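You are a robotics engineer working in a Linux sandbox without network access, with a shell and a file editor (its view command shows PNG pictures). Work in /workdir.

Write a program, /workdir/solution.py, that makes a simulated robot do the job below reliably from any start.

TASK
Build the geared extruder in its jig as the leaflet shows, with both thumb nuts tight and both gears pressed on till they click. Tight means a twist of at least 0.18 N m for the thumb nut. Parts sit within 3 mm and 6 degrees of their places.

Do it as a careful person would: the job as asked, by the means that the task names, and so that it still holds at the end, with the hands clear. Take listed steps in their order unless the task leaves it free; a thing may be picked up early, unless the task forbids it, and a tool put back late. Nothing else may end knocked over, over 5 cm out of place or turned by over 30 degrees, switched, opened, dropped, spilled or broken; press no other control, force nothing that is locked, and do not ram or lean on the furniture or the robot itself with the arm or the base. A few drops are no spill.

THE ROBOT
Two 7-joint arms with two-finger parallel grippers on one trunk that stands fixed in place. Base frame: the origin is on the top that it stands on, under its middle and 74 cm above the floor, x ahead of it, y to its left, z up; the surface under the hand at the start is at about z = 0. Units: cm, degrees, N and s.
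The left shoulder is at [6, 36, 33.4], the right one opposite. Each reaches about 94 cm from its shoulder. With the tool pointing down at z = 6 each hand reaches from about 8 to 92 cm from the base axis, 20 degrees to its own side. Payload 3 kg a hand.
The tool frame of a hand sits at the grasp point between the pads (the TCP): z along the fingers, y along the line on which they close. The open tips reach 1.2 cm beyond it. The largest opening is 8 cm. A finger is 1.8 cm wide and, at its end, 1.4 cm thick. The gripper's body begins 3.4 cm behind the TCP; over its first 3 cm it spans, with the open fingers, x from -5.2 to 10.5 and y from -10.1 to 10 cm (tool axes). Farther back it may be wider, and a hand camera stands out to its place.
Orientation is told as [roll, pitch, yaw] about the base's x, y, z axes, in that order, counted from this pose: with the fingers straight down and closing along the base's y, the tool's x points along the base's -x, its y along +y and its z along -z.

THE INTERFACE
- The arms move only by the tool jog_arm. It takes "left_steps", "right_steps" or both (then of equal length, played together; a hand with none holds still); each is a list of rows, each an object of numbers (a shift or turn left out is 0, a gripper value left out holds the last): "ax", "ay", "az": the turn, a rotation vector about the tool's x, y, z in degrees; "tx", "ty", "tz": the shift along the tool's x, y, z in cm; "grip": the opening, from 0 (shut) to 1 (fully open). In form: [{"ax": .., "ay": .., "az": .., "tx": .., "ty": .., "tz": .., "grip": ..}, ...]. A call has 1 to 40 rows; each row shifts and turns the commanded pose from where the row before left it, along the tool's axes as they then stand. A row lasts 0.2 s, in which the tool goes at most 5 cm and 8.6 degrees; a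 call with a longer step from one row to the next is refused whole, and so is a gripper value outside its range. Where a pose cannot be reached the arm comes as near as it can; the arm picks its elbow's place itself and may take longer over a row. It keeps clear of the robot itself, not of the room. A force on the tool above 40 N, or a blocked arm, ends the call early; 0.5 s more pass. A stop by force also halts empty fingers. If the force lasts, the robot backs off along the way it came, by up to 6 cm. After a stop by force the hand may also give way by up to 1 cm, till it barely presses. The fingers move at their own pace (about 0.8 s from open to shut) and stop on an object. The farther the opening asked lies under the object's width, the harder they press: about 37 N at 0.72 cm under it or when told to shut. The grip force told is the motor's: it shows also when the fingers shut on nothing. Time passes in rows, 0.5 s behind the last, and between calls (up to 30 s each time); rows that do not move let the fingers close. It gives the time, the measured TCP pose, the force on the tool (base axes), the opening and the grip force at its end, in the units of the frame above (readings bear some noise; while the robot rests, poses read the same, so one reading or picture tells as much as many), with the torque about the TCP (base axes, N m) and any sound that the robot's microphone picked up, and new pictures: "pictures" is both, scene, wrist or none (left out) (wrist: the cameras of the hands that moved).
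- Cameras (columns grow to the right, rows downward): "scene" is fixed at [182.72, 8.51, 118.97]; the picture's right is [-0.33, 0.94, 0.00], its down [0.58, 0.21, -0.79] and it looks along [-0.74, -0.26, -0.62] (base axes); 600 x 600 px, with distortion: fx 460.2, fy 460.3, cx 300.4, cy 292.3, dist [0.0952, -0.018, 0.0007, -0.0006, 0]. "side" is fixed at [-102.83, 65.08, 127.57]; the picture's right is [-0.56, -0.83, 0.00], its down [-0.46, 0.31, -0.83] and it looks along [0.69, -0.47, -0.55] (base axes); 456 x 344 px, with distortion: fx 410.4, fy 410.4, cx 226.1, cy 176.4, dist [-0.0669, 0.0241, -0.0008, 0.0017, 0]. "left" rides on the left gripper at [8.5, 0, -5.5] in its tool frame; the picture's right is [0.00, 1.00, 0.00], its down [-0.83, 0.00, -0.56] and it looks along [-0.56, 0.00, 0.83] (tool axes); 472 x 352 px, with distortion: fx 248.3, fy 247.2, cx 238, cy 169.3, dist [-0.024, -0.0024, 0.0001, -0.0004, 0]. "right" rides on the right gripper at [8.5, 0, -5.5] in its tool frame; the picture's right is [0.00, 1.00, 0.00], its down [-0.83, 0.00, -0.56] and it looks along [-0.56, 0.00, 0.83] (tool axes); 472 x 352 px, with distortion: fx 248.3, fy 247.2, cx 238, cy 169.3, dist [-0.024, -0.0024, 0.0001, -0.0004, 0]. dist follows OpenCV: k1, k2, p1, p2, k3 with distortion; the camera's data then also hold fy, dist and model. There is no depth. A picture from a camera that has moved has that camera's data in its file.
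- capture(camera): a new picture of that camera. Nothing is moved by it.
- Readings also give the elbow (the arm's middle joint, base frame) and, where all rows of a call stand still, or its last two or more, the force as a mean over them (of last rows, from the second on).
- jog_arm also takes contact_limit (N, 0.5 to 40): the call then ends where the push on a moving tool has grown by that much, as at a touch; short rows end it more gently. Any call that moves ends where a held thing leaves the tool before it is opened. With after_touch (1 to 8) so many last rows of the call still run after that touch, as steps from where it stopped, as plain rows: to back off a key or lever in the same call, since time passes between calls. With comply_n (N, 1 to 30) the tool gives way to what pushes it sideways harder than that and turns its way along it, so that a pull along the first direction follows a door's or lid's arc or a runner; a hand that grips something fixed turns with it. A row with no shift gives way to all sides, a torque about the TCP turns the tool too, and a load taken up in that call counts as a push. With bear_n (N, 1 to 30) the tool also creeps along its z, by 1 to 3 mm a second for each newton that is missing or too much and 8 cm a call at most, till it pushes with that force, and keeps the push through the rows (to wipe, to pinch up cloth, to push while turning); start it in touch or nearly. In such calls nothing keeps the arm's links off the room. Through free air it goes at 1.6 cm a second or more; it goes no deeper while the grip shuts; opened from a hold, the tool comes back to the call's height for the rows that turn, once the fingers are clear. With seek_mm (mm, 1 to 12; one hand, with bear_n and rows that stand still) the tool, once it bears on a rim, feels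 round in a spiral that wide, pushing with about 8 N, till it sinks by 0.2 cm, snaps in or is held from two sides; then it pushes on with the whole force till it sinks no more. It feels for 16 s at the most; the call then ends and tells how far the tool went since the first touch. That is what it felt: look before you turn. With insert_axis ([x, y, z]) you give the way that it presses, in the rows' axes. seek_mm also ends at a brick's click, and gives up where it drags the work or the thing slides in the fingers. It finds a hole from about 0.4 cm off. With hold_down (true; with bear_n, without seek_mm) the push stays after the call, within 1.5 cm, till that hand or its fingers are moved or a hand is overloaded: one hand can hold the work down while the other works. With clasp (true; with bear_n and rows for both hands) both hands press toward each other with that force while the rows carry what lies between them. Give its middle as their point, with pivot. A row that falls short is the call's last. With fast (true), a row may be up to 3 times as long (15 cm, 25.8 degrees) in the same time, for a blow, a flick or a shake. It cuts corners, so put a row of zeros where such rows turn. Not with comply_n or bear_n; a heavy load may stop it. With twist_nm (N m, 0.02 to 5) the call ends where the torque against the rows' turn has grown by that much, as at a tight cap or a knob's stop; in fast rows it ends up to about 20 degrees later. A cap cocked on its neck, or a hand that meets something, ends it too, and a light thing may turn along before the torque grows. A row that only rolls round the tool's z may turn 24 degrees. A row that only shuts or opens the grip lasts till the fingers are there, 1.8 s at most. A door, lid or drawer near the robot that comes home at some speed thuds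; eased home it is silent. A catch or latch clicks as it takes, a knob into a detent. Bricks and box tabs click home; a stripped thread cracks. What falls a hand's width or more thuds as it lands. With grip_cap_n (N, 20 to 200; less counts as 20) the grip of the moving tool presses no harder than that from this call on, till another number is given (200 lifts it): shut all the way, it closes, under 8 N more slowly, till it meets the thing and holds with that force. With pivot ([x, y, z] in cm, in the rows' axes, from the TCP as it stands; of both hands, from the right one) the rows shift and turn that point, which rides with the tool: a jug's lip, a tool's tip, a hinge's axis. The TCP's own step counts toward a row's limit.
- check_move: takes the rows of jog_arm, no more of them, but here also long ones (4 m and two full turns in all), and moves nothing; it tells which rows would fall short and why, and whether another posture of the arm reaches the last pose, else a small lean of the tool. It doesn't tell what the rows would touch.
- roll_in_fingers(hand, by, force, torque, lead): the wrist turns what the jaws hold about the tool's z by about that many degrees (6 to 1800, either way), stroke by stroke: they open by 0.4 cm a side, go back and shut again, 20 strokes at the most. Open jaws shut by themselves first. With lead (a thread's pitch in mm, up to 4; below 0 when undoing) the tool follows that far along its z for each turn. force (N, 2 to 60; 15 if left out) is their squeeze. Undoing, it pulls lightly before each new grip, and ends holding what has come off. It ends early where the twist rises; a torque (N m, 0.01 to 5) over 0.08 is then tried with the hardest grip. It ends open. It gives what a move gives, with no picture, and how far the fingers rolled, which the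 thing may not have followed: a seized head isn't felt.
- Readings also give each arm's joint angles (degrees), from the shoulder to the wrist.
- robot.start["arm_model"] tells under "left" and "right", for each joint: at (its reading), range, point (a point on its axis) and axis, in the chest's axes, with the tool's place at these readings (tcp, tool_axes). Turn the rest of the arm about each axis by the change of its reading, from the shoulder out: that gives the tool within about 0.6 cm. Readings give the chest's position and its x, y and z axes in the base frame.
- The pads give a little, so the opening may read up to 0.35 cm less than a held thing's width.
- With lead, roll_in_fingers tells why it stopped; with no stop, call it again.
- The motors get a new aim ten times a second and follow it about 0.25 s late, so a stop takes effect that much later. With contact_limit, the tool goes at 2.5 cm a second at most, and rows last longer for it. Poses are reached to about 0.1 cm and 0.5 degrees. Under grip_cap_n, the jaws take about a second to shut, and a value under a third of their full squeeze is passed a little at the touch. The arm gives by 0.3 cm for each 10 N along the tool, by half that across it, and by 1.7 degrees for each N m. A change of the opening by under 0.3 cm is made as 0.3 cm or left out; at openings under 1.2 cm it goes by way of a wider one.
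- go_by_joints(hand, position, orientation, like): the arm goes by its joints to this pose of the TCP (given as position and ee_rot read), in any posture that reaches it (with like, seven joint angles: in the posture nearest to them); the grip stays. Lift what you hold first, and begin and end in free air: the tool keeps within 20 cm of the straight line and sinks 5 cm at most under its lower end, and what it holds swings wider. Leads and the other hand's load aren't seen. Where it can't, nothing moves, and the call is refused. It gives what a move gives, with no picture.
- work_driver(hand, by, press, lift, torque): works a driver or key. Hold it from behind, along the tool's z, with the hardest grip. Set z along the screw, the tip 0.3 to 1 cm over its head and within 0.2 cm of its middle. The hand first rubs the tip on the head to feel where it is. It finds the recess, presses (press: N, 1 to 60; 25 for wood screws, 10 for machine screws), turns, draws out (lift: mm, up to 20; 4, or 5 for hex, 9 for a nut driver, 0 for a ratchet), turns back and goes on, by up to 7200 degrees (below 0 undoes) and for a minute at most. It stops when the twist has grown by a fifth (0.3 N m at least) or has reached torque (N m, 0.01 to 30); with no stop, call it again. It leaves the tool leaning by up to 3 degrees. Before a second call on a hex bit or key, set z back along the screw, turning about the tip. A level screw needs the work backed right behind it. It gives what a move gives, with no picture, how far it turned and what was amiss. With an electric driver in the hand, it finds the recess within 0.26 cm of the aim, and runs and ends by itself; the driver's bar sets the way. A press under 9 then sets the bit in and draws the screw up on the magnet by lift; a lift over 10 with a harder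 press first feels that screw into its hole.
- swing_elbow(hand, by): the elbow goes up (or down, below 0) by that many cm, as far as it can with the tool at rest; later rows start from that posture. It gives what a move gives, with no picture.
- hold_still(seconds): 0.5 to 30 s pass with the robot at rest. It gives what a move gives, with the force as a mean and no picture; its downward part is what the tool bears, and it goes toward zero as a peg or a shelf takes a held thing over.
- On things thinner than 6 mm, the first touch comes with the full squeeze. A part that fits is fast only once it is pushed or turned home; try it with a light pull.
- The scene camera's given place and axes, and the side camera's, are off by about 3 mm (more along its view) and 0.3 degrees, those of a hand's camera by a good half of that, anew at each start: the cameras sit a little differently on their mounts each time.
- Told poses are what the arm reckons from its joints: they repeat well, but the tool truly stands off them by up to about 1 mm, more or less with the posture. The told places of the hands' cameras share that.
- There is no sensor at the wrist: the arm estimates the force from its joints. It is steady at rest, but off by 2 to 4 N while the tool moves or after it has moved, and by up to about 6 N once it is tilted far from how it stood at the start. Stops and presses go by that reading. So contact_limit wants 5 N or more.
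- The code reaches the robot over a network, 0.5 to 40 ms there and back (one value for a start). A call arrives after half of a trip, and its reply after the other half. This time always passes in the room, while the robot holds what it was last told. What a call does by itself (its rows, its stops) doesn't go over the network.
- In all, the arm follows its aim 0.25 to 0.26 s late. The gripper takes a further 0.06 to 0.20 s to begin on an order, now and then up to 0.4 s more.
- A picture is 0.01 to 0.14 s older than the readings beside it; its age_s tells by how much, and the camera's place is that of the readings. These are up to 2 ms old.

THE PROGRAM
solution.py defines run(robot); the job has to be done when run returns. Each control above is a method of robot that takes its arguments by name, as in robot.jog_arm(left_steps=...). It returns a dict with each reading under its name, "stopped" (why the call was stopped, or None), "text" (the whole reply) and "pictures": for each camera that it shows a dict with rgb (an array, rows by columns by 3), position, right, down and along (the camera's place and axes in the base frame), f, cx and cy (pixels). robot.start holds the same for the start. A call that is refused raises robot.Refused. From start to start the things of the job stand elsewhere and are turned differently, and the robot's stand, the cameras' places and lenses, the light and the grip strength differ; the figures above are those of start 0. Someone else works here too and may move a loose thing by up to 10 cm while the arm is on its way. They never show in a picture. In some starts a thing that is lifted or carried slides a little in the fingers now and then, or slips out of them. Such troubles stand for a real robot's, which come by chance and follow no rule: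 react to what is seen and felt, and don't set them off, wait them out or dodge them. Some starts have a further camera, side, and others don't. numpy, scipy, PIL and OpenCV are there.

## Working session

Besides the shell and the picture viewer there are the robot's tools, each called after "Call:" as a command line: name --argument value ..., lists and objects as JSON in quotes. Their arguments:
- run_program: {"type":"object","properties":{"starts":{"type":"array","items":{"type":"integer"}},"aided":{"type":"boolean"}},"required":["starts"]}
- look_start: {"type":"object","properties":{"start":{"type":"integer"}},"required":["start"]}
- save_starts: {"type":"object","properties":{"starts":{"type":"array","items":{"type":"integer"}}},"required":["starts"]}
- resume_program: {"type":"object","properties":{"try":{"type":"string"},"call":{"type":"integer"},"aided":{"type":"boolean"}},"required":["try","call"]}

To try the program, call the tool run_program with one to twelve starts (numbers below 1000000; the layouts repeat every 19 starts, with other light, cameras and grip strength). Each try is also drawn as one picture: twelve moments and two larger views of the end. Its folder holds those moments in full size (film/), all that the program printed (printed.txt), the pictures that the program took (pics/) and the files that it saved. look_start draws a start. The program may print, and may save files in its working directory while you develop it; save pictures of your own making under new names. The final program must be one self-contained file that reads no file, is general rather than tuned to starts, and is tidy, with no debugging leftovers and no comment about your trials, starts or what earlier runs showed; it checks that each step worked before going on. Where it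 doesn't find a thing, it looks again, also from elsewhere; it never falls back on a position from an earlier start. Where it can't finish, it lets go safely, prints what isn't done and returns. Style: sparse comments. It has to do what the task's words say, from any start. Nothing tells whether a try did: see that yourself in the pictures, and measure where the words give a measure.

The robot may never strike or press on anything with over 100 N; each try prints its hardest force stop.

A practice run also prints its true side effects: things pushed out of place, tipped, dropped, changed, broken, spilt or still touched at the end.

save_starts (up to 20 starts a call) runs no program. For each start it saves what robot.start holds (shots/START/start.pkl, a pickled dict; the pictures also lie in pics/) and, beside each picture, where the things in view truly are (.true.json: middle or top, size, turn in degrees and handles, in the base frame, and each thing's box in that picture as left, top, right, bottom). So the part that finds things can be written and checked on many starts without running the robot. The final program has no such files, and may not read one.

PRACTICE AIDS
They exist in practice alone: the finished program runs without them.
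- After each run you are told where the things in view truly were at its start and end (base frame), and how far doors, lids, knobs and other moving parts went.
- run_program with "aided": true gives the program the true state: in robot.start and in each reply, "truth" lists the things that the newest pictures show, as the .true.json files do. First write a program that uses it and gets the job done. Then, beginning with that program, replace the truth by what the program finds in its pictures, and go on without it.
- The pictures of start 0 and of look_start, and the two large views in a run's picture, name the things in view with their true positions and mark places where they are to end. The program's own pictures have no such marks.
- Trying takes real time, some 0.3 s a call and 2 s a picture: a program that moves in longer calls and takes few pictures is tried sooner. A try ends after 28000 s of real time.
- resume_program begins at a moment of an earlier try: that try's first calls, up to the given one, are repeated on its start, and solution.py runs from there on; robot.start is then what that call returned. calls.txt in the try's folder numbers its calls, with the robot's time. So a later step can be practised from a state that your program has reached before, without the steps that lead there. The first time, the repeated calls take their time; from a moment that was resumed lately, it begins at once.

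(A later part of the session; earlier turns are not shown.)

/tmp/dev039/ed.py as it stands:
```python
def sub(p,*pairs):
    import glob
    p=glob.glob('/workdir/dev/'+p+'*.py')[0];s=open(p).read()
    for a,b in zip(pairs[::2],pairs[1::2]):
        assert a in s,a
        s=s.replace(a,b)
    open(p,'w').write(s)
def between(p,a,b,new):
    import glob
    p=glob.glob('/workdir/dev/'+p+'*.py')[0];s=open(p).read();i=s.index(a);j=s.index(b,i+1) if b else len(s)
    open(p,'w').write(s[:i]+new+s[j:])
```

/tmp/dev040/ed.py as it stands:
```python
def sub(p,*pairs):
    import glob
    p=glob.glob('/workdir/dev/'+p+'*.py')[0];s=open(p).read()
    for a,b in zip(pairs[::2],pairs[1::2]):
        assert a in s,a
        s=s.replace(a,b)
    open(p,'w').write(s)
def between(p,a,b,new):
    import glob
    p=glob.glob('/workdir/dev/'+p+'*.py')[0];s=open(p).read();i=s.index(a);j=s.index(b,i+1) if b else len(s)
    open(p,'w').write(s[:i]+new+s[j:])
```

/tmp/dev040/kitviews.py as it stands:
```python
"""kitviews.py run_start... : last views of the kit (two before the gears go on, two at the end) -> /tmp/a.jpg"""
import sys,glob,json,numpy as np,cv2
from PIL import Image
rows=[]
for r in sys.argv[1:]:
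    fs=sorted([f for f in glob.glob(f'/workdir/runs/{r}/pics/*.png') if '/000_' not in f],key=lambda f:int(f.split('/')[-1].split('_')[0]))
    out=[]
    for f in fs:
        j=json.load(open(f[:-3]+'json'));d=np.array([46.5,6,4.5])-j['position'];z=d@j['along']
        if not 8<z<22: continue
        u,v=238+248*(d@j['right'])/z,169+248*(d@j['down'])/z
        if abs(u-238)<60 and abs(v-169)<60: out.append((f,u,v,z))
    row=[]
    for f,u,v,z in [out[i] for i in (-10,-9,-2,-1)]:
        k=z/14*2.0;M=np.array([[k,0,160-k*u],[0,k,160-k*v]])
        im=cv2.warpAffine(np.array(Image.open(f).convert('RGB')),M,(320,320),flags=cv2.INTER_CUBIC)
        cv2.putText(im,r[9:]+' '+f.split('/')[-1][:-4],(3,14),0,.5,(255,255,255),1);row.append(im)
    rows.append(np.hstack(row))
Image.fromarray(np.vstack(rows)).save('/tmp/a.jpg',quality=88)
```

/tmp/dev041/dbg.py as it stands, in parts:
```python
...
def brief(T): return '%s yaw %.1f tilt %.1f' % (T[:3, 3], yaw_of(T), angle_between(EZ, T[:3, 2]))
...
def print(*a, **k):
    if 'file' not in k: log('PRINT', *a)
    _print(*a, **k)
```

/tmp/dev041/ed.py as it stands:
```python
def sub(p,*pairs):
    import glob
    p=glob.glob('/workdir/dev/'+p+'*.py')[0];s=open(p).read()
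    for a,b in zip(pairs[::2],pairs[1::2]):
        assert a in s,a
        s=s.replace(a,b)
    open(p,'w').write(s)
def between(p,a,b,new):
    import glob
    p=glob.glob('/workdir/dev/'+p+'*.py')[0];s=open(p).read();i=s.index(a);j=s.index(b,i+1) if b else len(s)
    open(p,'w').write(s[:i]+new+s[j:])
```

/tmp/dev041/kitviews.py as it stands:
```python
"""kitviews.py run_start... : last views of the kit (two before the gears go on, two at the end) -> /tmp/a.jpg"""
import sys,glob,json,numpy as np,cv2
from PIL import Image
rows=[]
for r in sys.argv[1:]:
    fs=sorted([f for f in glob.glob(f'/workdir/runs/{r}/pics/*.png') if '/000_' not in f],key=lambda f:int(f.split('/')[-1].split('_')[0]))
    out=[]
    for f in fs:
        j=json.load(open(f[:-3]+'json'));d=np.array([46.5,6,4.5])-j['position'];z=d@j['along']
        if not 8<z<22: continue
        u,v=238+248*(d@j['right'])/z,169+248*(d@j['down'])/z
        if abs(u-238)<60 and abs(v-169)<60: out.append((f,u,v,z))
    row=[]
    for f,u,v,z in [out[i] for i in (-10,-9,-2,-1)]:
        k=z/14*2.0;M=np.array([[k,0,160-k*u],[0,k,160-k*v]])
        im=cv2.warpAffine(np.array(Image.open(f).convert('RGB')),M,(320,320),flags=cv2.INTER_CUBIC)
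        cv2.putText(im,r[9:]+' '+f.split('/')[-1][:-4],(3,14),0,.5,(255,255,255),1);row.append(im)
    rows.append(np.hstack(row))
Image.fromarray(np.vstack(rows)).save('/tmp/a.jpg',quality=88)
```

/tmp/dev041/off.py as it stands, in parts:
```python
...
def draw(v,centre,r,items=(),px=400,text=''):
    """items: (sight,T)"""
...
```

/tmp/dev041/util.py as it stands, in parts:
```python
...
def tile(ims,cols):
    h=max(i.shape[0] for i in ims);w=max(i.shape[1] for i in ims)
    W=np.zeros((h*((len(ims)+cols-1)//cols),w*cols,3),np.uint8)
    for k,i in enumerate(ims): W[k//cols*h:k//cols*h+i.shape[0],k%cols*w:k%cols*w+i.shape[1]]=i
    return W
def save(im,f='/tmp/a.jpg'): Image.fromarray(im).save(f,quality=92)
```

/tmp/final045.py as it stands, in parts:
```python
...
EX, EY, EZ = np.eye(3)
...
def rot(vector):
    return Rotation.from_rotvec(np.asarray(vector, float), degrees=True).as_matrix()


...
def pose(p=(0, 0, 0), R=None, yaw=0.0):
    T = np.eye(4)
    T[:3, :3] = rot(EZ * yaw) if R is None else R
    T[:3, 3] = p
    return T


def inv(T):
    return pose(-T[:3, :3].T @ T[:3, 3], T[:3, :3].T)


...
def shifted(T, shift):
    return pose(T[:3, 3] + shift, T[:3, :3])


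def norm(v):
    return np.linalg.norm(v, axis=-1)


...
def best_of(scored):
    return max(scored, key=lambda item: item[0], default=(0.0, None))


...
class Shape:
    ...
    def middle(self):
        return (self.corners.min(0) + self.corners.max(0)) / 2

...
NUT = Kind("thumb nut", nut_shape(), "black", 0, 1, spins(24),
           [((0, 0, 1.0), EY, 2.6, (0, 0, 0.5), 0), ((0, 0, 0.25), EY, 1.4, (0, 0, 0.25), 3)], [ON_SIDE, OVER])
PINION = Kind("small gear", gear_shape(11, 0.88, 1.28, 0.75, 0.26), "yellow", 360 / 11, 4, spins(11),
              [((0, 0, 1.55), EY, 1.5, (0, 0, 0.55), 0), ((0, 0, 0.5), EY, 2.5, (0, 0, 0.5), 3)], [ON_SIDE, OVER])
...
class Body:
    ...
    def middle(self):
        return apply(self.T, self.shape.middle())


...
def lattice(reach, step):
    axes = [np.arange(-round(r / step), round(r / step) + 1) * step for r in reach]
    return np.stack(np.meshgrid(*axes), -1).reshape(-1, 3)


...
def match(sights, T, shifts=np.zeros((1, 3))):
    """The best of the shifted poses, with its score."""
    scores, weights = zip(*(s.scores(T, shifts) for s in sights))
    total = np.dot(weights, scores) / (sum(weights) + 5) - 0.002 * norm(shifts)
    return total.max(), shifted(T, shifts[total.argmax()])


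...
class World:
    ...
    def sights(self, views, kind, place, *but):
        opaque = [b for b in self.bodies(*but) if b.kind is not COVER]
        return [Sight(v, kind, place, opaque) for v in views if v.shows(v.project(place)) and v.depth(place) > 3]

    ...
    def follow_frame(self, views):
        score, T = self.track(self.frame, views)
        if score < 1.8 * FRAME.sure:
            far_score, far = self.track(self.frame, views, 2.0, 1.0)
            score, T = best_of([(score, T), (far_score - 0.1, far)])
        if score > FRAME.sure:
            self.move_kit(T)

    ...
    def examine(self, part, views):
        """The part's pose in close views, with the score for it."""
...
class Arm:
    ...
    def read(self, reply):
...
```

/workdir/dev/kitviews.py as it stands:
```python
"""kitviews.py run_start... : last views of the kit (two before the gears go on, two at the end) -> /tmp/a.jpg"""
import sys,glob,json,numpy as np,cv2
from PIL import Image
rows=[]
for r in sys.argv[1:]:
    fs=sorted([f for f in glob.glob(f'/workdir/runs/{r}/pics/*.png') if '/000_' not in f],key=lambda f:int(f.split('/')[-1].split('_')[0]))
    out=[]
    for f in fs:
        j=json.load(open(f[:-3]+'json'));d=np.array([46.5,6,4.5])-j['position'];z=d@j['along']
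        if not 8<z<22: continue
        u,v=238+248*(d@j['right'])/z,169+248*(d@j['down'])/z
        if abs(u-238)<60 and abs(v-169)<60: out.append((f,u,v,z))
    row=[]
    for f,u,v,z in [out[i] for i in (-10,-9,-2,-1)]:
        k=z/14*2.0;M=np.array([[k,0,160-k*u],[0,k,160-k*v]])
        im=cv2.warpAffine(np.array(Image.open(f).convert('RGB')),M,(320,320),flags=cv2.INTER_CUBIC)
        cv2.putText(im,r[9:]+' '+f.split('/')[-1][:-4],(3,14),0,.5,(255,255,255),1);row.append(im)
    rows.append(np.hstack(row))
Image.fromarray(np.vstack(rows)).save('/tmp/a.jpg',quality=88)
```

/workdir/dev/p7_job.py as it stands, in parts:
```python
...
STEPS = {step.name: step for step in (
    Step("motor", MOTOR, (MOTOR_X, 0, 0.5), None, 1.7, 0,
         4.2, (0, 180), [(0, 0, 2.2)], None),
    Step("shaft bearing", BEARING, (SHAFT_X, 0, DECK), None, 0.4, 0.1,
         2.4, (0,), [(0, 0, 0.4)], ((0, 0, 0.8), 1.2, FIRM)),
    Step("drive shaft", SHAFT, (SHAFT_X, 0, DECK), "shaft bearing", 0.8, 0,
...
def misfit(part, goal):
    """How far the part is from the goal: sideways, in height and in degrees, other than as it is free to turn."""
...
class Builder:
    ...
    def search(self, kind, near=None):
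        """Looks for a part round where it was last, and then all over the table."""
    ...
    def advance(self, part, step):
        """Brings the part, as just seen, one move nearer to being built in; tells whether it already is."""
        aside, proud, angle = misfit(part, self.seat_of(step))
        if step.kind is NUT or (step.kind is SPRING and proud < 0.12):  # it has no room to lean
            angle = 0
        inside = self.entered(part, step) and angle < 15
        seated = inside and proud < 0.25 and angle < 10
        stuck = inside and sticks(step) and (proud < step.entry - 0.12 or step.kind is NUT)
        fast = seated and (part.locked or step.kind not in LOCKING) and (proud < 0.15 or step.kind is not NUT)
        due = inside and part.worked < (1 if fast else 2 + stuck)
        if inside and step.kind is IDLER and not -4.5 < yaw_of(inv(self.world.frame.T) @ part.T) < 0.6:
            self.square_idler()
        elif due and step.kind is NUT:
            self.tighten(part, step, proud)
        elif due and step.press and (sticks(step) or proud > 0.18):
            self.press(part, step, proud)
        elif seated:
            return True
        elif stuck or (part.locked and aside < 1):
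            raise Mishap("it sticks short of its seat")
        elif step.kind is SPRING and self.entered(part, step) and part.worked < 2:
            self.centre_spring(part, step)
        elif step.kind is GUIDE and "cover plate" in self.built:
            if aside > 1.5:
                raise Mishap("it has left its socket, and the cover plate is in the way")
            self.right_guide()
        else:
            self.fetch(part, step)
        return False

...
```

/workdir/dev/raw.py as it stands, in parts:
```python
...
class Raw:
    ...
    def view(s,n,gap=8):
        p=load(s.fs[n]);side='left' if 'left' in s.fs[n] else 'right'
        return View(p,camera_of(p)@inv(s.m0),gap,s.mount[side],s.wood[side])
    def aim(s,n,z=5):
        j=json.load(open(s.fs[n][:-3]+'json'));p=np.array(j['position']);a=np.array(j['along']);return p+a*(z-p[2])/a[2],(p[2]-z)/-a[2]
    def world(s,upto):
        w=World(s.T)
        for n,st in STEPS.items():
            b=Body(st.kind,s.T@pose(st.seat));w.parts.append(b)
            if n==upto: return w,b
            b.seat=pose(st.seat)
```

```bash
cd /workdir; cp solution.py dev/final045.py.txt; python3 dev/kitviews.py 045_start190 045_start192 045_start195
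```

```text
(no output)
```

View /tmp/a.jpg

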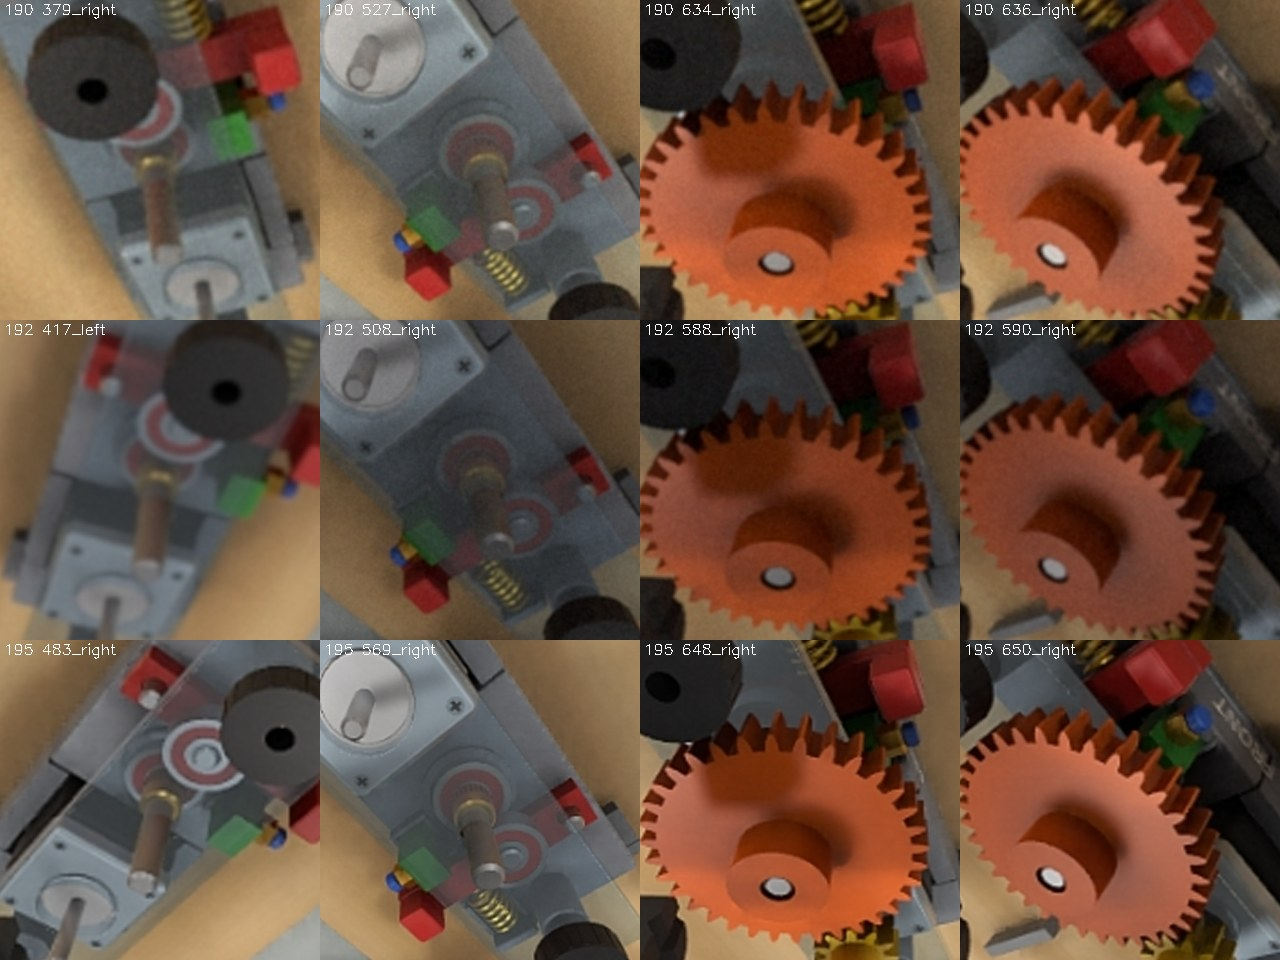

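```bash
cd /workdir && cat > /tmp/g1.py <<'E'
exec(open('/workdir/dev/raw.py').read())
r=Raw('045_start185');w,p=r.world('small gear');seat=p.T.copy();mid=p.middle();ims=[]
ns=[n for n in r.ns[60:] if norm(r.aim(n,mid[2])[0]-mid)<.9 and 13<r.aim(n,mid[2])[1]<22]
print(ns)
pairs=[(a,b) for a,b in zip(ns,ns[1:]) if b-a<4]
p.placed=True;p.T=shifted(seat,EZ*.2)
for k,pr in enumerate(pairs):
    vs=[r.view(n) for n in pr];w.follow_frame(vs);seat=w.frame.T@pose(STEPS['small gear'].seat)
    sg=w.sights(vs,PINION,p.middle(),p);sc,T=w.examine(p,vs);p.T=T;p.worked=1
    at=best_of(match(sg,seat@pose(R=R),lattice((.2,.2,.05),.05)) for R in [rot(EZ*a) for a in range(0,33,4)])
    print(pr,'%.2f'%sc,np.array(misfit(p,seat)),brief(inv(seat)@T),'at seat %.2f'%at[0],brief(inv(seat)@at[1]))
    if k in (0,1,len(pairs)-1): ims+=[draw(s.view,p.middle(),50,[(s,T)],px=330,text=str(n)) for s,n in zip(sg,pr)]
save(tile(ims,3))
E
python3 /tmp/g1.py
```

```text
[569, 571, 583, 585, 596, 598, 610, 612, 617, 619, 624, 626, 631, 633, 638, 640, 645, 648, 653, 655]
(569, 571) 0.70 [0.12 0.27 0.  ] [-0.03  0.11  0.27] yaw 0.0 tilt 0.0 at seat 0.61 [0.05 0.05 0.05] yaw 32.0 tilt 0.0
(583, 585) 0.70 [0.05 0.16 0.  ] [0.01 0.05 0.16] yaw 0.2 tilt 0.0 at seat 0.65 [0.05 0.   0.05] yaw 0.0 tilt 0.0
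(596, 598) 0.70 [0.05 0.13 0.  ] [0.05 0.02 0.13] yaw 0.2 tilt 0.0 at seat 0.69 [0.1  0.   0.05] yaw 0.0 tilt 0.0
(610, 612) 0.70 [0.07 0.17 0.  ] [0.06 0.03 0.17] yaw 0.4 tilt 0.0 at seat 0.68 [0.15 0.   0.05] yaw 32.0 tilt 0.0
(617, 619) 0.70 [0.08 0.15 0.  ] [ 0.08 -0.01  0.15] yaw 0.1 tilt 0.0 at seat 0.68 [ 0.1  -0.05  0.05] yaw 0.0 tilt 0.0
(624, 626) 0.69 [0.06 0.17 0.  ] [0.05 0.03 0.17] yaw 0.1 tilt 0.0 at seat 0.66 [0.15 0.   0.05] yaw 0.0 tilt 0.0
(631, 633) 0.71 [0.09 0.14 0.  ] [ 0.08 -0.02  0.14] yaw 0.1 tilt 0.0 at seat 0.68 [ 0.1  -0.05  0.05] yaw 32.0 tilt 0.0
(638, 640) 0.69 [0.06 0.14 0.  ] [0.06 0.02 0.14] yaw 0.2 tilt 0.0 at seat 0.66 [0.05 0.   0.05] yaw 0.0 tilt 0.0
(645, 648) 0.70 [0.08 0.17 0.  ] [ 0.08 -0.02  0.17] yaw 0.1 tilt 0.0 at seat 0.66 [ 0.1  -0.05  0.05] yaw 32.0 tilt 0.0
(653, 655) 0.70 [0.06 0.16 0.  ] [0.06 0.02 0.16] yaw 0.1 tilt 0.0 at seat 0.69 [0.15 0.   0.05] yaw 0.0 tilt 0.0
```

```bash
cd /workdir && python3 - <<'E'
import glob,re,numpy as np,collections
Z={'motor':4.5,'shaft bearing':3.4,'drive shaft':5.5,'idler arm':4.0,'idler bearing':4.2,'spring':3.6,'filament guide':4.0,'cover plate':5.5,'first thumb nut':6.6,'second thumb nut':6.6,'small gear':7.0,'large gear':7.0}
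S=collections.defaultdict(list);U=collections.defaultdict(list)
for f in glob.glob('runs/03[2-8]_start*/log.txt')+glob.glob('runs/04[14]_start*/log.txt'):
    step=tz=None
    for l in open(f):
        m=re.search(r'STEP \d+ (.*) real',l)
        if m: step=m[1]
        if 'examine' in l:
            m=re.search(r'true \[([^\]]*)\].*tilt (\d+)',l);tz=(float(m[1].split()[2]),int(m[2])) if m else None
        m=re.search(r'MISFIT \[([^\]]*)\]',l)
        if m and tz and step:
            v=[float(x) for x in m[1].split()]
            if abs(tz[0]-Z[step])<.05 and (tz[1]<4 or step=='spring'): S[step].append(v)
            elif 0<tz[0]-Z[step]<.55: U[step].append((round(tz[0]-Z[step],1),v[1]))
for k in Z:
    a=np.array(S[k]);u=collections.defaultdict(list)
    for t,p in U[k]:u[t].append(p)
    print('%-17s n%3d proud'%(k,len(a)),np.round(np.percentile(a[:,1],[0,50,90,98,100]),2),'angle',np.round(np.percentile(a[:,2],[90,98,100]),1),'| off:',{t:(len(v),min(v)) for t,v in sorted(u.items())})
E
```

```text
motor             n 73 proud [-0.1  -0.02  0.03  0.05  0.05] angle [ 0.5  2.7 10.9] | off: {}
shaft bearing     n105 proud [0.01 0.08 0.11 0.12 0.13] angle [0. 0. 0.] | off: {0.1: (23, 0.08), 0.2: (14, 0.14)}
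drive shaft       n 65 proud [0.04 0.1  0.12 0.14 0.15] angle [0. 0. 0.] | off: {0.1: (4, 0.16), 0.2: (7, 0.24), 0.3: (1, 0.35)}
idler arm         n165 proud [-0.1  -0.01  0.03  0.07  0.1 ] angle [0. 0. 0.] | off: {}
idler bearing     n 68 proud [0.05 0.1  0.13 0.16 0.17] angle [0. 0. 0.] | off: {0.3: (1, 0.47), 0.4: (19, 0.4), 0.5: (29, 0.49)}
spring            n 80 proud [-0.31 -0.09  0.05  0.15  0.21] angle [11.4 16.  22.6] | off: {0.4: (1, 0.37)}
filament guide    n188 proud [-0.2   0.05  0.09  0.19  0.51] angle [ 2.8 12.3 33.5] | off: {}
cover plate       n 58 proud [-0.05  0.07  0.09  0.1   0.11] angle [0.4 0.5 0.7] | off: {0.1: (1, 0.18), 0.2: (12, 0.12)}
first thumb nut   n 67 proud [0.   0.06 0.09 0.12 0.16] angle [ 0.   0.  30.1] | off: {0.5: (68, 0.53)}
second thumb nut  n 65 proud [0.   0.05 0.09 0.11 0.14] angle [0. 0. 0.] | off: {0.2: (1, 0.3), 0.5: (66, 0.51)}
small gear        n 62 proud [-0.02  0.09  0.11  0.14  0.22] angle [0. 0. 0.] | off: {0.1: (62, 0.07)}
large gear        n 62 proud [0.06 0.12 0.15 0.17 0.18] angle [0. 0. 0.] | off: {0.1: (60, 0.2), 0.2: (1, 0.32), 0.4: (1, 0.52)}
```

```bash
cd /workdir && python3 - <<'E'
exec(open('dev/ed.py').read())
sub('p7','''        seated = inside and proud < 0.25 and angle < 10
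''','''        home = part.worked > 2 or (part.locked and step.kind is not NUT)  # by feel or by its click
        seated = inside and proud < (0.4 if home else 0.25) and angle < 10
''')
E
sed -n '/def advance/,/return False/p' dev/p7_job.py
python3 - <<'E'
import glob,json,numpy as np
fs=sorted([f for f in glob.glob('/workdir/runs/045_start194/pics/*.json') if '/000_' not in f],key=lambda f:int(f.split('/')[-1].split('_')[0]))
print(open('/workdir/runs/045_start194/printed.txt').read())
E
grep -c . runs/045_start194/calls.txt; grep -v "jog_arm$" runs/045_start194/calls.txt | head; grep -v "jog_arm$" runs/045_start193/calls.txt | head
```

```text
    def advance(self, part, step):
        """Brings the part, as just seen, one move nearer to being built in; tells whether it already is."""
        aside, proud, angle = misfit(part, self.seat_of(step))
        if step.kind is NUT or (step.kind is SPRING and proud < 0.12):  # it has no room to lean
            angle = 0
        inside = self.entered(part, step) and angle < 15
        home = part.worked > 2 or (part.locked and step.kind is not NUT)  # by feel or by its click
        seated = inside and proud < (0.4 if home else 0.25) and angle < 10
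        stuck = inside and sticks(step) and (proud < step.entry - 0.12 or step.kind is NUT)
        fast = seated and (part.locked or step.kind not in LOCKING) and (proud < 0.15 or step.kind is not NUT)
        due = inside and part.worked < (1 if fast else 2 + stuck)
        if inside and step.kind is IDLER and not -4.5 < yaw_of(inv(self.world.frame.T) @ part.T) < 0.6:
            self.square_idler()
        elif due and step.kind is NUT:
            self.tighten(part, step, proud)
        elif due and step.press and (sticks(step) or proud > 0.18):
            self.press(part, step, proud)
        elif seated:
            return True
        elif stuck or (part.locked and aside < 1):
            raise Mishap("it sticks short of its seat")
        elif step.kind is SPRING and self.entered(part, step) and part.worked < 2:
            self.centre_spring(part, step)
        elif step.kind is GUIDE and "cover plate" in self.built:
            if aside > 1.5:
                raise Mishap("it has left its socket, and the cover plate is in the way")
            self.right_guide()
        else:
            self.fetch(part, step)
        return False
small gear: it is no longer where it was
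The extruder is built.

602
21 38.9 s swing_elbow
26 72.2 s swing_elbow
114 272.5 s swing_elbow
237 567.8 s swing_elbow
21 37.9 s swing_elbow
26 76.9 s swing_elbow
131 319.4 s swing_elbow
139 337.6 s swing_elbow
568 1447.3 s swing_elbow
```

```bash
cd /workdir && python3 dev/mk.py final && md5sum solution.py && cp solution.py dev/final046.py.txt
```

```text
1865 lines
loads; undefined: set()
723d76097ee89eb28342fd171f9fe97a  solution.py
```

Call:
run_program --starts '[197,198,199,200,201,202,203,204,205,206,207,208]' --aided false

```text
start 197: the program ran to its end; ended at 1514 s after 562 calls; force stops 0; side effects: none; picture: runs/046_start197/film.png
truly, at the start (base frame, cm): extruder motor middle [84.6, -7.0, 3.6], turned 152.0 degrees; sealed bearing middle [75.7, -3.0, 2.0], turned 180.0 degrees; drive shaft middle [64.2, -3.0, 3.4], turned 180.0 degrees; idler arm middle [63.2, -9.7, 1.8], turned -167.0 degrees; sealed bearing middle [70.2, -3.0, 2.0], turned 180.0 degrees; idler spring middle [43.6, 0.1, 1.4], turned -131.0 degrees; filament guide middle [55.4, 13.5, 1.8], turned 105.0 degrees; cover plate middle [47.7, -9.0, 2.1], turned 180.0 degrees; thumb nut middle [58.3, -6.4, 1.6], turned 103.0 degrees; thumb nut middle [35.8, 1.2, 1.6], turned -91.0 degrees; small gear middle [35.8, -17.0, 1.9], turned -175.0 degrees; large gear middle [17.8, 12.5, 1.9], turned 15.0 degrees; extruder leaflet middle [45.7, -31.0, 13.3], turned -180.0 degrees; extruder frame middle [47.7, 6.0, 3.6], turned 180.0 degrees; extruder kit board middle [47.7, -1.5, 1.0], turned 180.0 degrees
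truly, at the end (base frame, cm): extruder motor middle [51.0, 5.8, 4.5], turned 0.0 degrees; sealed bearing middle [44.4, 5.9, 4.2], turned 107.0 degrees; drive shaft middle [46.5, 5.9, 5.5], turned 108.0 degrees; idler arm middle [44.1, 6.6, 4.0], turned 178.0 degrees; idler spring middle [42.1, 7.8, 3.6], turned 0.0 degrees; filament guide middle [46.0, 8.6, 4.0], turned 180.0 degrees; cover plate middle [47.8, 5.9, 5.5], turned 180.0 degrees; thumb nut middle [54.4, 5.9, 6.6], turned 166.0 degrees; thumb nut middle [41.3, 5.9, 6.6], turned -19.0 degrees; small gear middle [51.0, 5.8, 7.0], turned -66.0 degrees; large gear middle [46.5, 5.9, 7.0], turned 101.0 degrees; extruder leaflet middle [45.7, -31.0, 13.3], turned -180.0 degrees
The extruder is built.

start 198: the program ran to its end; ended at 1458 s after 541 calls; force stops 0; side effects: none; picture: runs/046_start198/film.png
truly, at the start (base frame, cm): extruder motor middle [78.6, 11.4, 4.0], turned 132.0 degrees; sealed bearing middle [75.7, -3.0, 2.0], turned 180.0 degrees; drive shaft middle [64.2, -3.0, 3.4], turned 180.0 degrees; idler arm middle [85.2, -4.9, 1.0], turned 3.0 degrees; sealed bearing middle [70.2, -3.0, 2.0], turned 180.0 degrees; filament guide middle [54.7, -3.8, 1.8], turned -39.0 degrees; cover plate middle [47.7, -9.0, 2.1], turned -180.0 degrees; thumb nut middle [37.2, -13.2, 1.6], turned 0.0 degrees; thumb nut middle [38.4, -2.1, 1.6], turned -145.0 degrees; small gear middle [39.1, 13.8, 1.9], turned 11.0 degrees; large gear middle [17.1, 2.8, 1.9], turned 166.0 degrees; extruder leaflet middle [46.3, -31.0, 13.3], turned 179.0 degrees; extruder frame middle [47.7, 6.0, 3.6], turned -180.0 degrees; extruder kit board middle [47.7, -1.5, 1.0], turned -180.0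 degrees; blue network lead middle [93.0, 12.8, 0.3]
truly, at the end (base frame, cm): extruder motor middle [50.9, 6.2, 4.5], turned 179.0 degrees; sealed bearing middle [44.4, 6.2, 4.2], turned 117.0 degrees; drive shaft middle [46.4, 6.1, 5.5], turned -103.0 degrees; idler arm middle [44.1, 6.9, 4.0], turned 179.0 degrees; sealed bearing middle [46.5, 6.1, 3.4], turned -114.0 degrees; idler spring middle [42.1, 8.2, 3.6], turned 180.0 degrees; filament guide middle [45.9, 8.9, 4.0], turned -180.0 degrees; cover plate middle [47.7, 6.1, 5.5], turned 180.0 degrees; thumb nut middle [54.3, 6.1, 6.6], turned -117.0 degrees; thumb nut middle [41.2, 6.1, 6.6], turned -103.0 degrees; small gear middle [50.9, 6.1, 7.0], turned -101.0 degrees; large gear middle [46.4, 6.1, 7.0], turned 50.0 degrees; extruder leaflet middle [46.3, -31.0, 13.3], turned 179.0 degrees
The extruder is built.

start 199: the program ran to its end; ended at 1457 s after 532 calls; force stops 0; side effects: none; picture: runs/046_start199/film.png
truly, at the start (base frame, cm): extruder motor middle [57.3, -2.7, 4.0], turned 100.0 degrees; sealed bearing middle [75.7, -3.0, 2.0], turned -180.0 degrees; drive shaft middle [64.2, -3.0, 3.4], turned 180.0 degrees; idler arm middle [85.0, -7.1, 1.0], turned -162.0 degrees; sealed bearing middle [70.2, -3.0, 2.0], turned -180.0 degrees; idler spring middle [76.5, 0.5, 1.4], turned 163.0 degrees; filament guide middle [80.3, 8.5, 1.8], turned 59.0 degrees; cover plate middle [47.7, -9.0, 2.1], turned -180.0 degrees; thumb nut middle [35.3, -8.7, 1.6], turned 169.0 degrees; thumb nut middle [37.9, -1.2, 1.6], turned -80.0 degrees; small gear middle [43.7, 13.6, 1.9], turned 4.0 degrees; large gear middle [16.6, 11.2, 1.9], turned -84.0 degrees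; extruder leaflet middle [44.9, -31.1, 13.3], turned -180.0 degrees; extruder frame middle [47.7, 6.0, 3.6], turned -180.0 degrees; extruder kit board middle [47.7, -1.5, 1.0], turned -180.0 degrees
truly, at the end (base frame, cm): extruder motor middle [51.0, 6.2, 4.5], turned 180.0 degrees; sealed bearing middle [44.4, 6.2, 4.2], turned 101.0 degrees; drive shaft middle [46.5, 6.1, 5.5], turned -100.0 degrees; idler arm middle [44.1, 6.9, 4.0], turned -180.0 degrees; sealed bearing middle [46.4, 6.1, 3.4], turned -117.0 degrees; idler spring middle [42.1, 8.1, 3.6], turned 180.0 degrees; filament guide middle [46.0, 8.9, 4.0], turned 180.0 degrees; cover plate middle [47.7, 6.2, 5.5], turned 180.0 degrees; thumb nut middle [54.4, 6.1, 6.6], turned -152.0 degrees; thumb nut middle [41.3, 6.1, 6.6], turned -26.0 degrees; small gear middle [51.0, 6.2, 7.0], turned -67.0 degrees; large gear middle [46.5, 6.1, 7.0], turned 157.0 degrees; extruder leaflet middle [44.9, -31.1, 13.3], turned -180.0 degrees
The extruder is built.

start 200: the program ran to its end; ended at 1470 s after 573 calls; force stops 0; side effects: none; picture: runs/046_start200/film.png
truly, at the start (base frame, cm): extruder motor middle [75.9, -14.3, 4.0], turned 154.0 degrees; sealed bearing middle [75.7, -3.0, 2.0], turned -180.0 degrees; drive shaft middle [64.2, -3.0, 3.4], turned -180.0 degrees; idler arm middle [56.4, -1.2, 1.8], turned 104.0 degrees; sealed bearing middle [70.2, -3.0, 2.0], turned -180.0 degrees; idler spring middle [80.1, -4.7, 1.4], turned 162.0 degrees; filament guide middle [59.9, 7.4, 1.8], turned -95.0 degrees; cover plate middle [47.7, -9.0, 2.1], turned -180.0 degrees; thumb nut middle [16.7, -0.7, 1.6], turned -67.0 degrees; thumb nut middle [14.4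, -11.6, 1.6], turned -63.0 degrees; small gear middle [15.5, 10.6, 1.9], turned -167.0 degrees; large gear middle [27.7, 9.5, 1.9], turned 71.0 degrees; extruder leaflet middle [50.1, -30.5, 13.3], turned 180.0 degrees; extruder frame middle [47.7, 6.0, 3.6], turned -180.0 degrees; extruder kit board middle [47.7, -1.5, 1.0], turned -180.0 degrees
truly, at the end (base frame, cm): extruder motor middle [51.0, 6.1, 4.5], turned 90.0 degrees; drive shaft middle [46.6, 6.1, 5.5], turned 105.0 degrees; idler arm middle [44.2, 6.8, 4.0], turned 178.0 degrees; sealed bearing middle [46.6, 6.1, 3.4], turned 124.0 degrees; filament guide middle [46.0, 8.8, 4.0], turned -180.0 degrees; cover plate middle [47.9, 6.0, 5.5], turned -180.0 degrees; thumb nut middle [41.3, 6.1, 6.6], turned -38.0 degrees; thumb nut middle [54.4, 6.1, 6.6], turned 2.0 degrees; small gear middle [51.0, 6.1, 7.0], turned 66.0 degrees; large gear middle [46.6, 6.1, 7.0], turned -37.0 degrees; extruder leaflet middle [50.1, -30.5, 13.3], turned 180.0 degrees
The extruder is built.

start 201: the program ran to its end; ended at 1416 s after 521 calls; force stops 0; side effects: none; picture: runs/046_start201/film.png
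truly, at the start (base frame, cm): extruder motor middle [69.3, 12.9, 4.0], turned 147.0 degrees; sealed bearing middle [75.7, -3.0, 2.0], turned -180.0 degrees; drive shaft middle [64.2, -3.0, 3.4], turned -180.0 degrees; idler arm middle [57.4, 12.8, 1.8], turned -119.0 degrees; sealed bearing middle [70.2, -3.0, 2.0], turned -180.0 degrees; idler spring middle [83.3, -1.3, 0.6], turned 91.0 degrees; filament guide middle [52.2, -2.2, 1.8], turned -104.0 degrees; cover plate middle [47.7, -9.0, 2.1], turned -180.0 degrees; thumb nut middle [27.4, -15.3, 1.6], turned -144.0 degrees; thumb nut middle [28.0, -4.4, 1.6], turned 76.0 degrees; small gear middle [22.7, 1.1, 1.9], turned 70.0 degrees; large gear middle [14.1, 2.9, 1.9], turned -81.0 degrees; extruder leaflet middle [47.3, -30.4, 13.3], turned -178.0 degrees; extruder frame middle [47.7, 6.0, 3.6], turned -180.0 degrees; extruder kit board middle [47.7, -1.5, 1.0], turned -180.0 degrees
truly, at the end (base frame, cm): extruder motor middle [51.0, 6.1, 4.5], turned 179.0 degrees; sealed bearing middle [44.5, 6.0, 4.2], turned 118.0 degrees; drive shaft middle [46.5, 6.0, 5.5], turned -25.0 degrees; idler arm middle [44.2, 6.8, 4.0], turned 178.0 degrees; sealed bearing middle [46.5, 6.0, 3.4], turned -31.0 degrees; idler spring middle [42.1, 8.2, 3.6], turned -180.0 degrees; filament guide middle [45.9, 8.8, 4.0], turned -180.0 degrees; cover plate middle [47.7, 6.0, 5.5], turned 180.0 degrees; thumb nut middle [54.4, 6.1, 6.6], turned 107.0 degrees; thumb nut middle [41.3, 6.0, 6.6], turned 122.0 degrees; small gear middle [51.0, 6.1, 7.0], turned -29.0 degrees; large gear middle [46.5, 6.0, 7.0], turned 154.0 degrees; extruder leaflet middle [47.3, -30.4, 13.3], turned -178.0 degrees
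The extruder is built.

start 202: the program ran to its end; ended at 1440 s after 542 calls; force stops 0; side effects: none; picture: runs/046_start202/film.png
truly, at the start (base frame, cm): extruder motor middle [75.5, -10.2, 4.0], turned -19.0 degrees; sealed bearing middle [75.7, -3.0, 2.0], turned 180.0 degrees; drive shaft middle [64.2, -3.0, 3.4], turned 180.0 degrees; idler arm middle [65.2, 9.5, 2.2], turned 29.0 degrees; sealed bearing middle [70.2, -3.0, 2.0], turned 180.0 degrees; idler spring middle [84.2, -3.1, 0.6], turned 21.0 degrees; filament guide middle [76.3, 0.9, 1.8], turned -174.0 degrees; cover plate middle [47.7, -9.0, 2.1], turned -180.0 degrees; thumb nut middle [47.8, -15.4, 1.6], turned -9.0 degrees; thumb nut middle [35.0, 7.7, 1.6], turned -118.0 degrees; small gear middle [27.9, -11.3, 1.9], turned -50.0 degrees; large gear middle [17.0, -6.9, 1.9], turned -78.0 degrees; extruder leaflet middle [49.3, -30.8, 13.3], turned -179.0 degrees; extruder kit board middle [47.7, -1.5, 1.0], turned -180.0 degrees; extruder frame middle [47.7, 6.0, 3.6], turned -180.0 degrees
truly, at the end (base frame, cm): extruder motor middle [51.0, 6.2, 4.5], turned -90.0 degrees; sealed bearing middle [44.4, 6.2, 4.2], turned 98.0 degrees; drive shaft middle [46.5, 6.2, 5.5], turned 104.0 degrees; idler arm middle [44.1, 6.9, 4.0], turned 179.0 degrees; sealed bearing middle [46.5, 6.1, 3.4], turned 103.0 degrees; idler spring middle [42.3, 8.2, 3.6], turned 180.0 degrees; filament guide middle [46.0, 8.8, 4.0], turned 180.0 degrees; cover plate middle [47.8, 6.2, 5.5], turned 180.0 degrees; thumb nut middle [54.4, 6.1, 6.6], turned -129.0 degrees; thumb nut middle [41.3, 6.1, 6.6], turned -104.0 degrees; small gear middle [51.0, 6.2, 7.0], turned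 66.0 degrees; large gear middle [46.5, 6.2, 7.0], turned 132.0 degrees; extruder leaflet middle [49.3, -30.8, 13.3], turned -179.0 degrees
large gear: it slipped out of the fingers
The extruder is built.

start 203: the program ran to its end; ended at 1680 s after 620 calls; force stops 0; side effects: none; picture: runs/046_start203/film.png
truly, at the start (base frame, cm): extruder motor middle [55.3, 13.9, 4.0], turned 0.0 degrees; sealed bearing middle [70.7, -3.0, 2.0], turned 180.0 degrees; drive shaft middle [59.2, -3.0, 3.4], turned 180.0 degrees; idler arm middle [76.1, 13.4, 1.8], turned -131.0 degrees; sealed bearing middle [65.2, -3.0, 2.0], turned 180.0 degrees; idler spring middle [79.8, 5.3, 0.9], turned -177.0 degrees; filament guide middle [66.1, -7.0, 1.8], turned 10.0 degrees; cover plate middle [42.7, -9.0, 2.1], turned -180.0 degrees; thumb nut middle [47.8, -3.0, 1.6], turned 166.0 degrees; thumb nut middle [27.3, 14.8, 1.6], turned 162.0 degrees; small gear middle [18.7, -15.8, 1.9], turned -104.0 degrees; large gear middle [10.0, 7.5, 1.9], turned -107.0 degrees; extruder leaflet middle [42.1, -31.1, 13.3], turned -178.0 degrees; extruder kit board middle [42.7, -1.5, 1.0], turned -180.0 degrees; extruder frame middle [42.7, 6.0, 3.6], turned -180.0 degrees
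truly, at the end (base frame, cm): extruder motor middle [46.0, 6.0, 4.5], turned 90.0 degrees; sealed bearing middle [39.5, 6.0, 4.2], turned -112.0 degrees; drive shaft middle [41.5, 6.0, 5.5], turned -104.0 degrees; idler arm middle [39.2, 6.8, 4.0], turned 178.0 degrees; sealed bearing middle [41.5, 6.0, 3.4], turned -116.0 degrees; idler spring middle [37.3, 8.0, 3.6], turned 0.0 degrees; filament guide middle [41.0, 8.8, 4.0], turned 180.0 degrees; cover plate middle [42.9, 6.0, 5.5], turned 180.0 degrees; thumb nut middle [49.4, 6.0, 6.6], turned -138.0 degrees; thumb nut middle [36.3, 6.0, 6.6], turned -169.0 degrees; small gear middle [46.1, 6.0, 7.0], turned -1.0 degrees; large gear middle [41.5, 6.0, 7.0], turned 89.0 degrees; extruder leaflet middle [42.1, -31.1, 13.3], turned -178.0 degrees
spring: it slipped out of the fingers
filament guide: it slipped out of the fingers
filament guide: it slipped out of the fingers
The extruder is built.

start 204: the simulator could not run this start; take another

start 205: the program ran to its end; ended at 1388 s after 534 calls; force stops 1, the hardest at 40 N; side effects: none; picture: runs/046_start205/film.png
truly, at the start (base frame, cm): extruder motor middle [40.7, -1.3, 4.0], turned -176.0 degrees; sealed bearing middle [75.7, -3.0, 2.0], turned 180.0 degrees; drive shaft middle [64.2, -3.0, 3.4], turned 180.0 degrees; idler arm middle [73.1, 10.1, 2.0], turned -32.0 degrees; sealed bearing middle [70.2, -3.0, 2.0], turned 180.0 degrees; idler spring middle [65.5, 7.0, 1.4], turned -72.0 degrees; filament guide middle [66.0, -7.8, 1.8], turned 56.0 degrees; cover plate middle [47.7, -9.0, 2.1], turned -180.0 degrees; thumb nut middle [20.4, -15.3, 1.6], turned -149.0 degrees; thumb nut middle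 [56.6, 12.9, 1.6], turned -156.0 degrees; small gear middle [49.0, -15.0, 1.9], turned 93.0 degrees; large gear middle [20.3, -6.1, 1.9], turned 170.0 degrees; extruder leaflet middle [45.2, -31.1, 13.3], turned 178.0 degrees; extruder frame middle [47.7, 6.0, 3.6], turned -180.0 degrees; extruder kit board middle [47.7, -1.5, 1.0], turned -180.0 degrees
truly, at the end (base frame, cm): extruder motor middle [50.9, 6.0, 4.5], turned -90.0 degrees; sealed bearing middle [44.3, 6.1, 4.2], turned 115.0 degrees; drive shaft middle [46.4, 6.0, 5.5], turned -105.0 degrees; idler arm middle [44.0, 6.8, 4.0], turned -179.0 degrees; sealed bearing middle [46.4, 5.9, 3.4], turned -113.0 degrees; idler spring middle [42.1, 7.9, 3.6], turned 180.0 degrees; filament guide middle [45.9, 8.7, 4.0], turned 180.0 degrees; cover plate middle [47.7, 6.0, 5.5], turned 179.0 degrees; thumb nut middle [54.3, 6.0, 6.6], turned -69.0 degrees; thumb nut middle [41.2, 6.0, 6.6], turned -113.0 degrees; small gear middle [50.9, 6.0, 7.0], turned -161.0 degrees; large gear middle [46.4, 6.0, 7.0], turned -69.0 degrees; extruder leaflet middle [45.2, -31.1, 13.3], turned 178.0 degrees
The extruder is built.

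start 206: the program ran to its end; ended at 1738 s after 660 calls; force stops 0; side effects: none; picture: runs/046_start206/film.png
truly, at the start (base frame, cm): extruder motor middle [41.6, 14.9, 4.0], turned -174.0 degrees; sealed bearing middle [75.7, -3.0, 2.0], turned -180.0 degrees; drive shaft middle [64.2, -3.0, 3.4], turned -180.0 degrees; idler arm middle [75.0, -19.4, 1.6], turned -60.0 degrees; sealed bearing middle [70.2, -3.0, 2.0], turned -180.0 degrees; idler spring middle [63.3, 1.6, 1.4], turned 30.0 degrees; filament guide middle [71.3, 11.1, 1.8], turned 128.0 degrees; cover plate middle [47.7, -9.0, 2.1], turned -180.0 degrees; thumb nut middle [34.1, 12.6, 1.6], turned 84.0 degrees; thumb nut middle [15.9, 1.1, 1.6], turned 122.0 degrees; small gear middle [27.9, 2.0, 1.9], turned 13.0 degrees; large gear middle [26.8, -13.2, 1.9], turned 176.0 degrees; extruder leaflet middle [49.1, -31.5, 13.3], turned -179.0 degrees; extruder frame middle [47.7, 6.0, 3.6], turned -180.0 degrees; extruder kit board middle [47.7, -1.5, 1.0], turned -180.0 degrees
truly, at the end (base frame, cm): extruder motor middle [51.0, 6.3, 4.5], turned -90.0 degrees; sealed bearing middle [44.4, 6.2, 4.2], turned 103.0 degrees; drive shaft middle [46.4, 6.2, 5.5], turned -105.0 degrees; idler arm middle [44.0, 7.0, 4.0], turned 180.0 degrees; sealed bearing middle [46.4, 6.2, 3.4], turned -120.0 degrees; idler spring middle [42.1, 8.3, 3.6], turned 0.0 degrees; filament guide middle [45.9, 8.9, 4.0], turned -180.0 degrees; cover plate middle [47.7, 6.3, 5.5], turned -180.0 degrees; thumb nut middle [41.2, 6.2, 6.6], turned 122.0 degrees; thumb nut middle [54.3, 6.2, 6.6], turned 155.0 degrees; small gear middle [51.0, 6.3, 7.0], turned -99.0 degrees; large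 gear middle [46.4, 6.2, 7.0], turned -68.0 degrees; extruder leaflet middle [49.1, -31.5, 13.3], turned -179.0 degrees
idler arm: the fingers met something on their way down
idler arm: the fingers met something on their way down
idler arm: the fingers met something on their way down
idler arm: the fingers met something on their way down
idler arm: the fingers met something on their way down
The extruder is built.

start 207: the program ran to its end; ended at 1445 s after 546 calls; force stops 0; side effects: none; picture: runs/046_start207/film.png
truly, at the start (base frame, cm): extruder motor middle [54.0, 14.6, 4.0], turned -95.0 degrees; sealed bearing middle [75.7, -3.0, 2.0], turned -180.0 degrees; drive shaft middle [64.2, -3.0, 3.4], turned -180.0 degrees; idler arm middle [58.7, -12.2, 1.8], turned -10.0 degrees; sealed bearing middle [70.2, -3.0, 2.0], turned -180.0 degrees; idler spring middle [79.1, -9.3, 1.4], turned 96.0 degrees; filament guide middle [68.6, 11.6, 1.8], turned -37.0 degrees; cover plate middle [47.7, -9.0, 2.1], turned -180.0 degrees; thumb nut middle [35.5, -11.4, 1.6], turned -99.0 degrees; thumb nut middle [15.9, -13.8, 1.6], turned 84.0 degrees; small gear middle [37.6, -0.3, 1.9], turned -109.0 degrees; large gear middle [17.0, 6.9, 1.9], turned -86.0 degrees; extruder leaflet middle [49.8, -30.7, 13.3], turned 179.0 degrees; extruder frame middle [47.7, 6.0, 3.6], turned -180.0 degrees; extruder kit board middle [47.7, -1.5, 1.0], turned -180.0 degrees
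truly, at the end (base frame, cm): extruder motor middle [51.1, 6.0, 4.5], turned 0.0 degrees; sealed bearing middle [44.5, 5.9, 4.2], turned 113.0 degrees; drive shaft middle [46.6, 5.9, 5.5], turned -106.0 degrees; idler arm middle [44.2, 6.7, 4.0], turned 177.0 degrees; sealed bearing middle [46.6, 6.0, 3.4], turned -114.0 degrees; idler spring middle [42.3, 8.0, 3.6], turned 0.0 degrees; filament guide middle [46.0, 8.7, 4.0], turned -180.0 degrees; cover plate middle [47.9, 5.9, 5.5], turned -180.0 degrees; thumb nut middle [41.3, 5.9, 6.6], turned 150.0 degrees; thumb nut middle [54.4, 6.0, 6.6], turned 124.0 degrees; small gear middle [51.0, 6.0, 7.0], turned -132.0 degrees; large gear middle [46.6, 5.9, 7.0], turned 155.0 degrees; extruder leaflet middle [49.8, -30.7, 13.3], turned 179.0 degrees
The extruder is built.

start 208: the program ran to its end; ended at 1329 s after 510 calls; force stops 0; side effects: none; picture: runs/046_start208/film.png
truly, at the start (base frame, cm): extruder motor middle [53.0, 14.3, 4.0], turned -41.0 degrees; sealed bearing middle [75.7, -3.0, 2.0], turned -180.0 degrees; drive shaft middle [64.2, -3.0, 3.4], turned -180.0 degrees; idler arm middle [76.4, 8.6, 2.6], turned -146.0 degrees; sealed bearing middle [70.2, -3.0, 2.0], turned -180.0 degrees; idler spring middle [76.8, -9.6, 1.4], turned -6.0 degrees; filament guide middle [59.8, 1.0, 1.8], turned -128.0 degrees; cover plate middle [47.7, -9.0, 2.1], turned -180.0 degrees; thumb nut middle [59.9, 6.7, 1.6], turned -89.0 degrees; thumb nut middle [38.3, -14.2, 1.6], turned 170.0 degrees; small gear middle [32.3, -6.4, 1.9], turned 93.0 degrees; large gear middle [19.9, -7.0, 1.9], turned 162.0 degrees; extruder leaflet middle [45.6, -31.3, 13.3], turned 180.0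 degrees; extruder kit board middle [47.7, -1.5, 1.0], turned -180.0 degrees; extruder frame middle [47.7, 6.0, 3.6], turned -180.0 degrees
truly, at the end (base frame, cm): extruder motor middle [50.9, 5.8, 4.5], turned 0.0 degrees; drive shaft middle [46.4, 5.8, 5.5], turned -104.0 degrees; idler arm middle [44.1, 6.6, 4.0], turned 177.0 degrees; idler spring middle [42.1, 7.8, 3.6], turned 0.0 degrees; filament guide middle [45.9, 8.7, 4.0], turned 180.0 degrees; cover plate middle [47.8, 5.9, 5.5], turned 180.0 degrees; thumb nut middle [41.2, 5.9, 6.6], turned -127.0 degrees; thumb nut middle [54.3, 5.9, 6.6], turned 51.0 degrees; small gear middle [50.9, 5.8, 7.0], turned -161.0 degrees; large gear middle [46.4, 5.8, 7.0], turned -79.0 degrees; extruder leaflet middle [45.6, -31.3, 13.3], turned 180.0 degrees
The extruder is built.
```

```bash
cd /workdir && md5sum solution.py dev/final046.py.txt; python3 dev/kitviews.py 046_start197 046_start200 046_start208
```

```text
723d76097ee89eb28342fd171f9fe97a  solution.py
723d76097ee89eb28342fd171f9fe97a  dev/final046.py.txt
```

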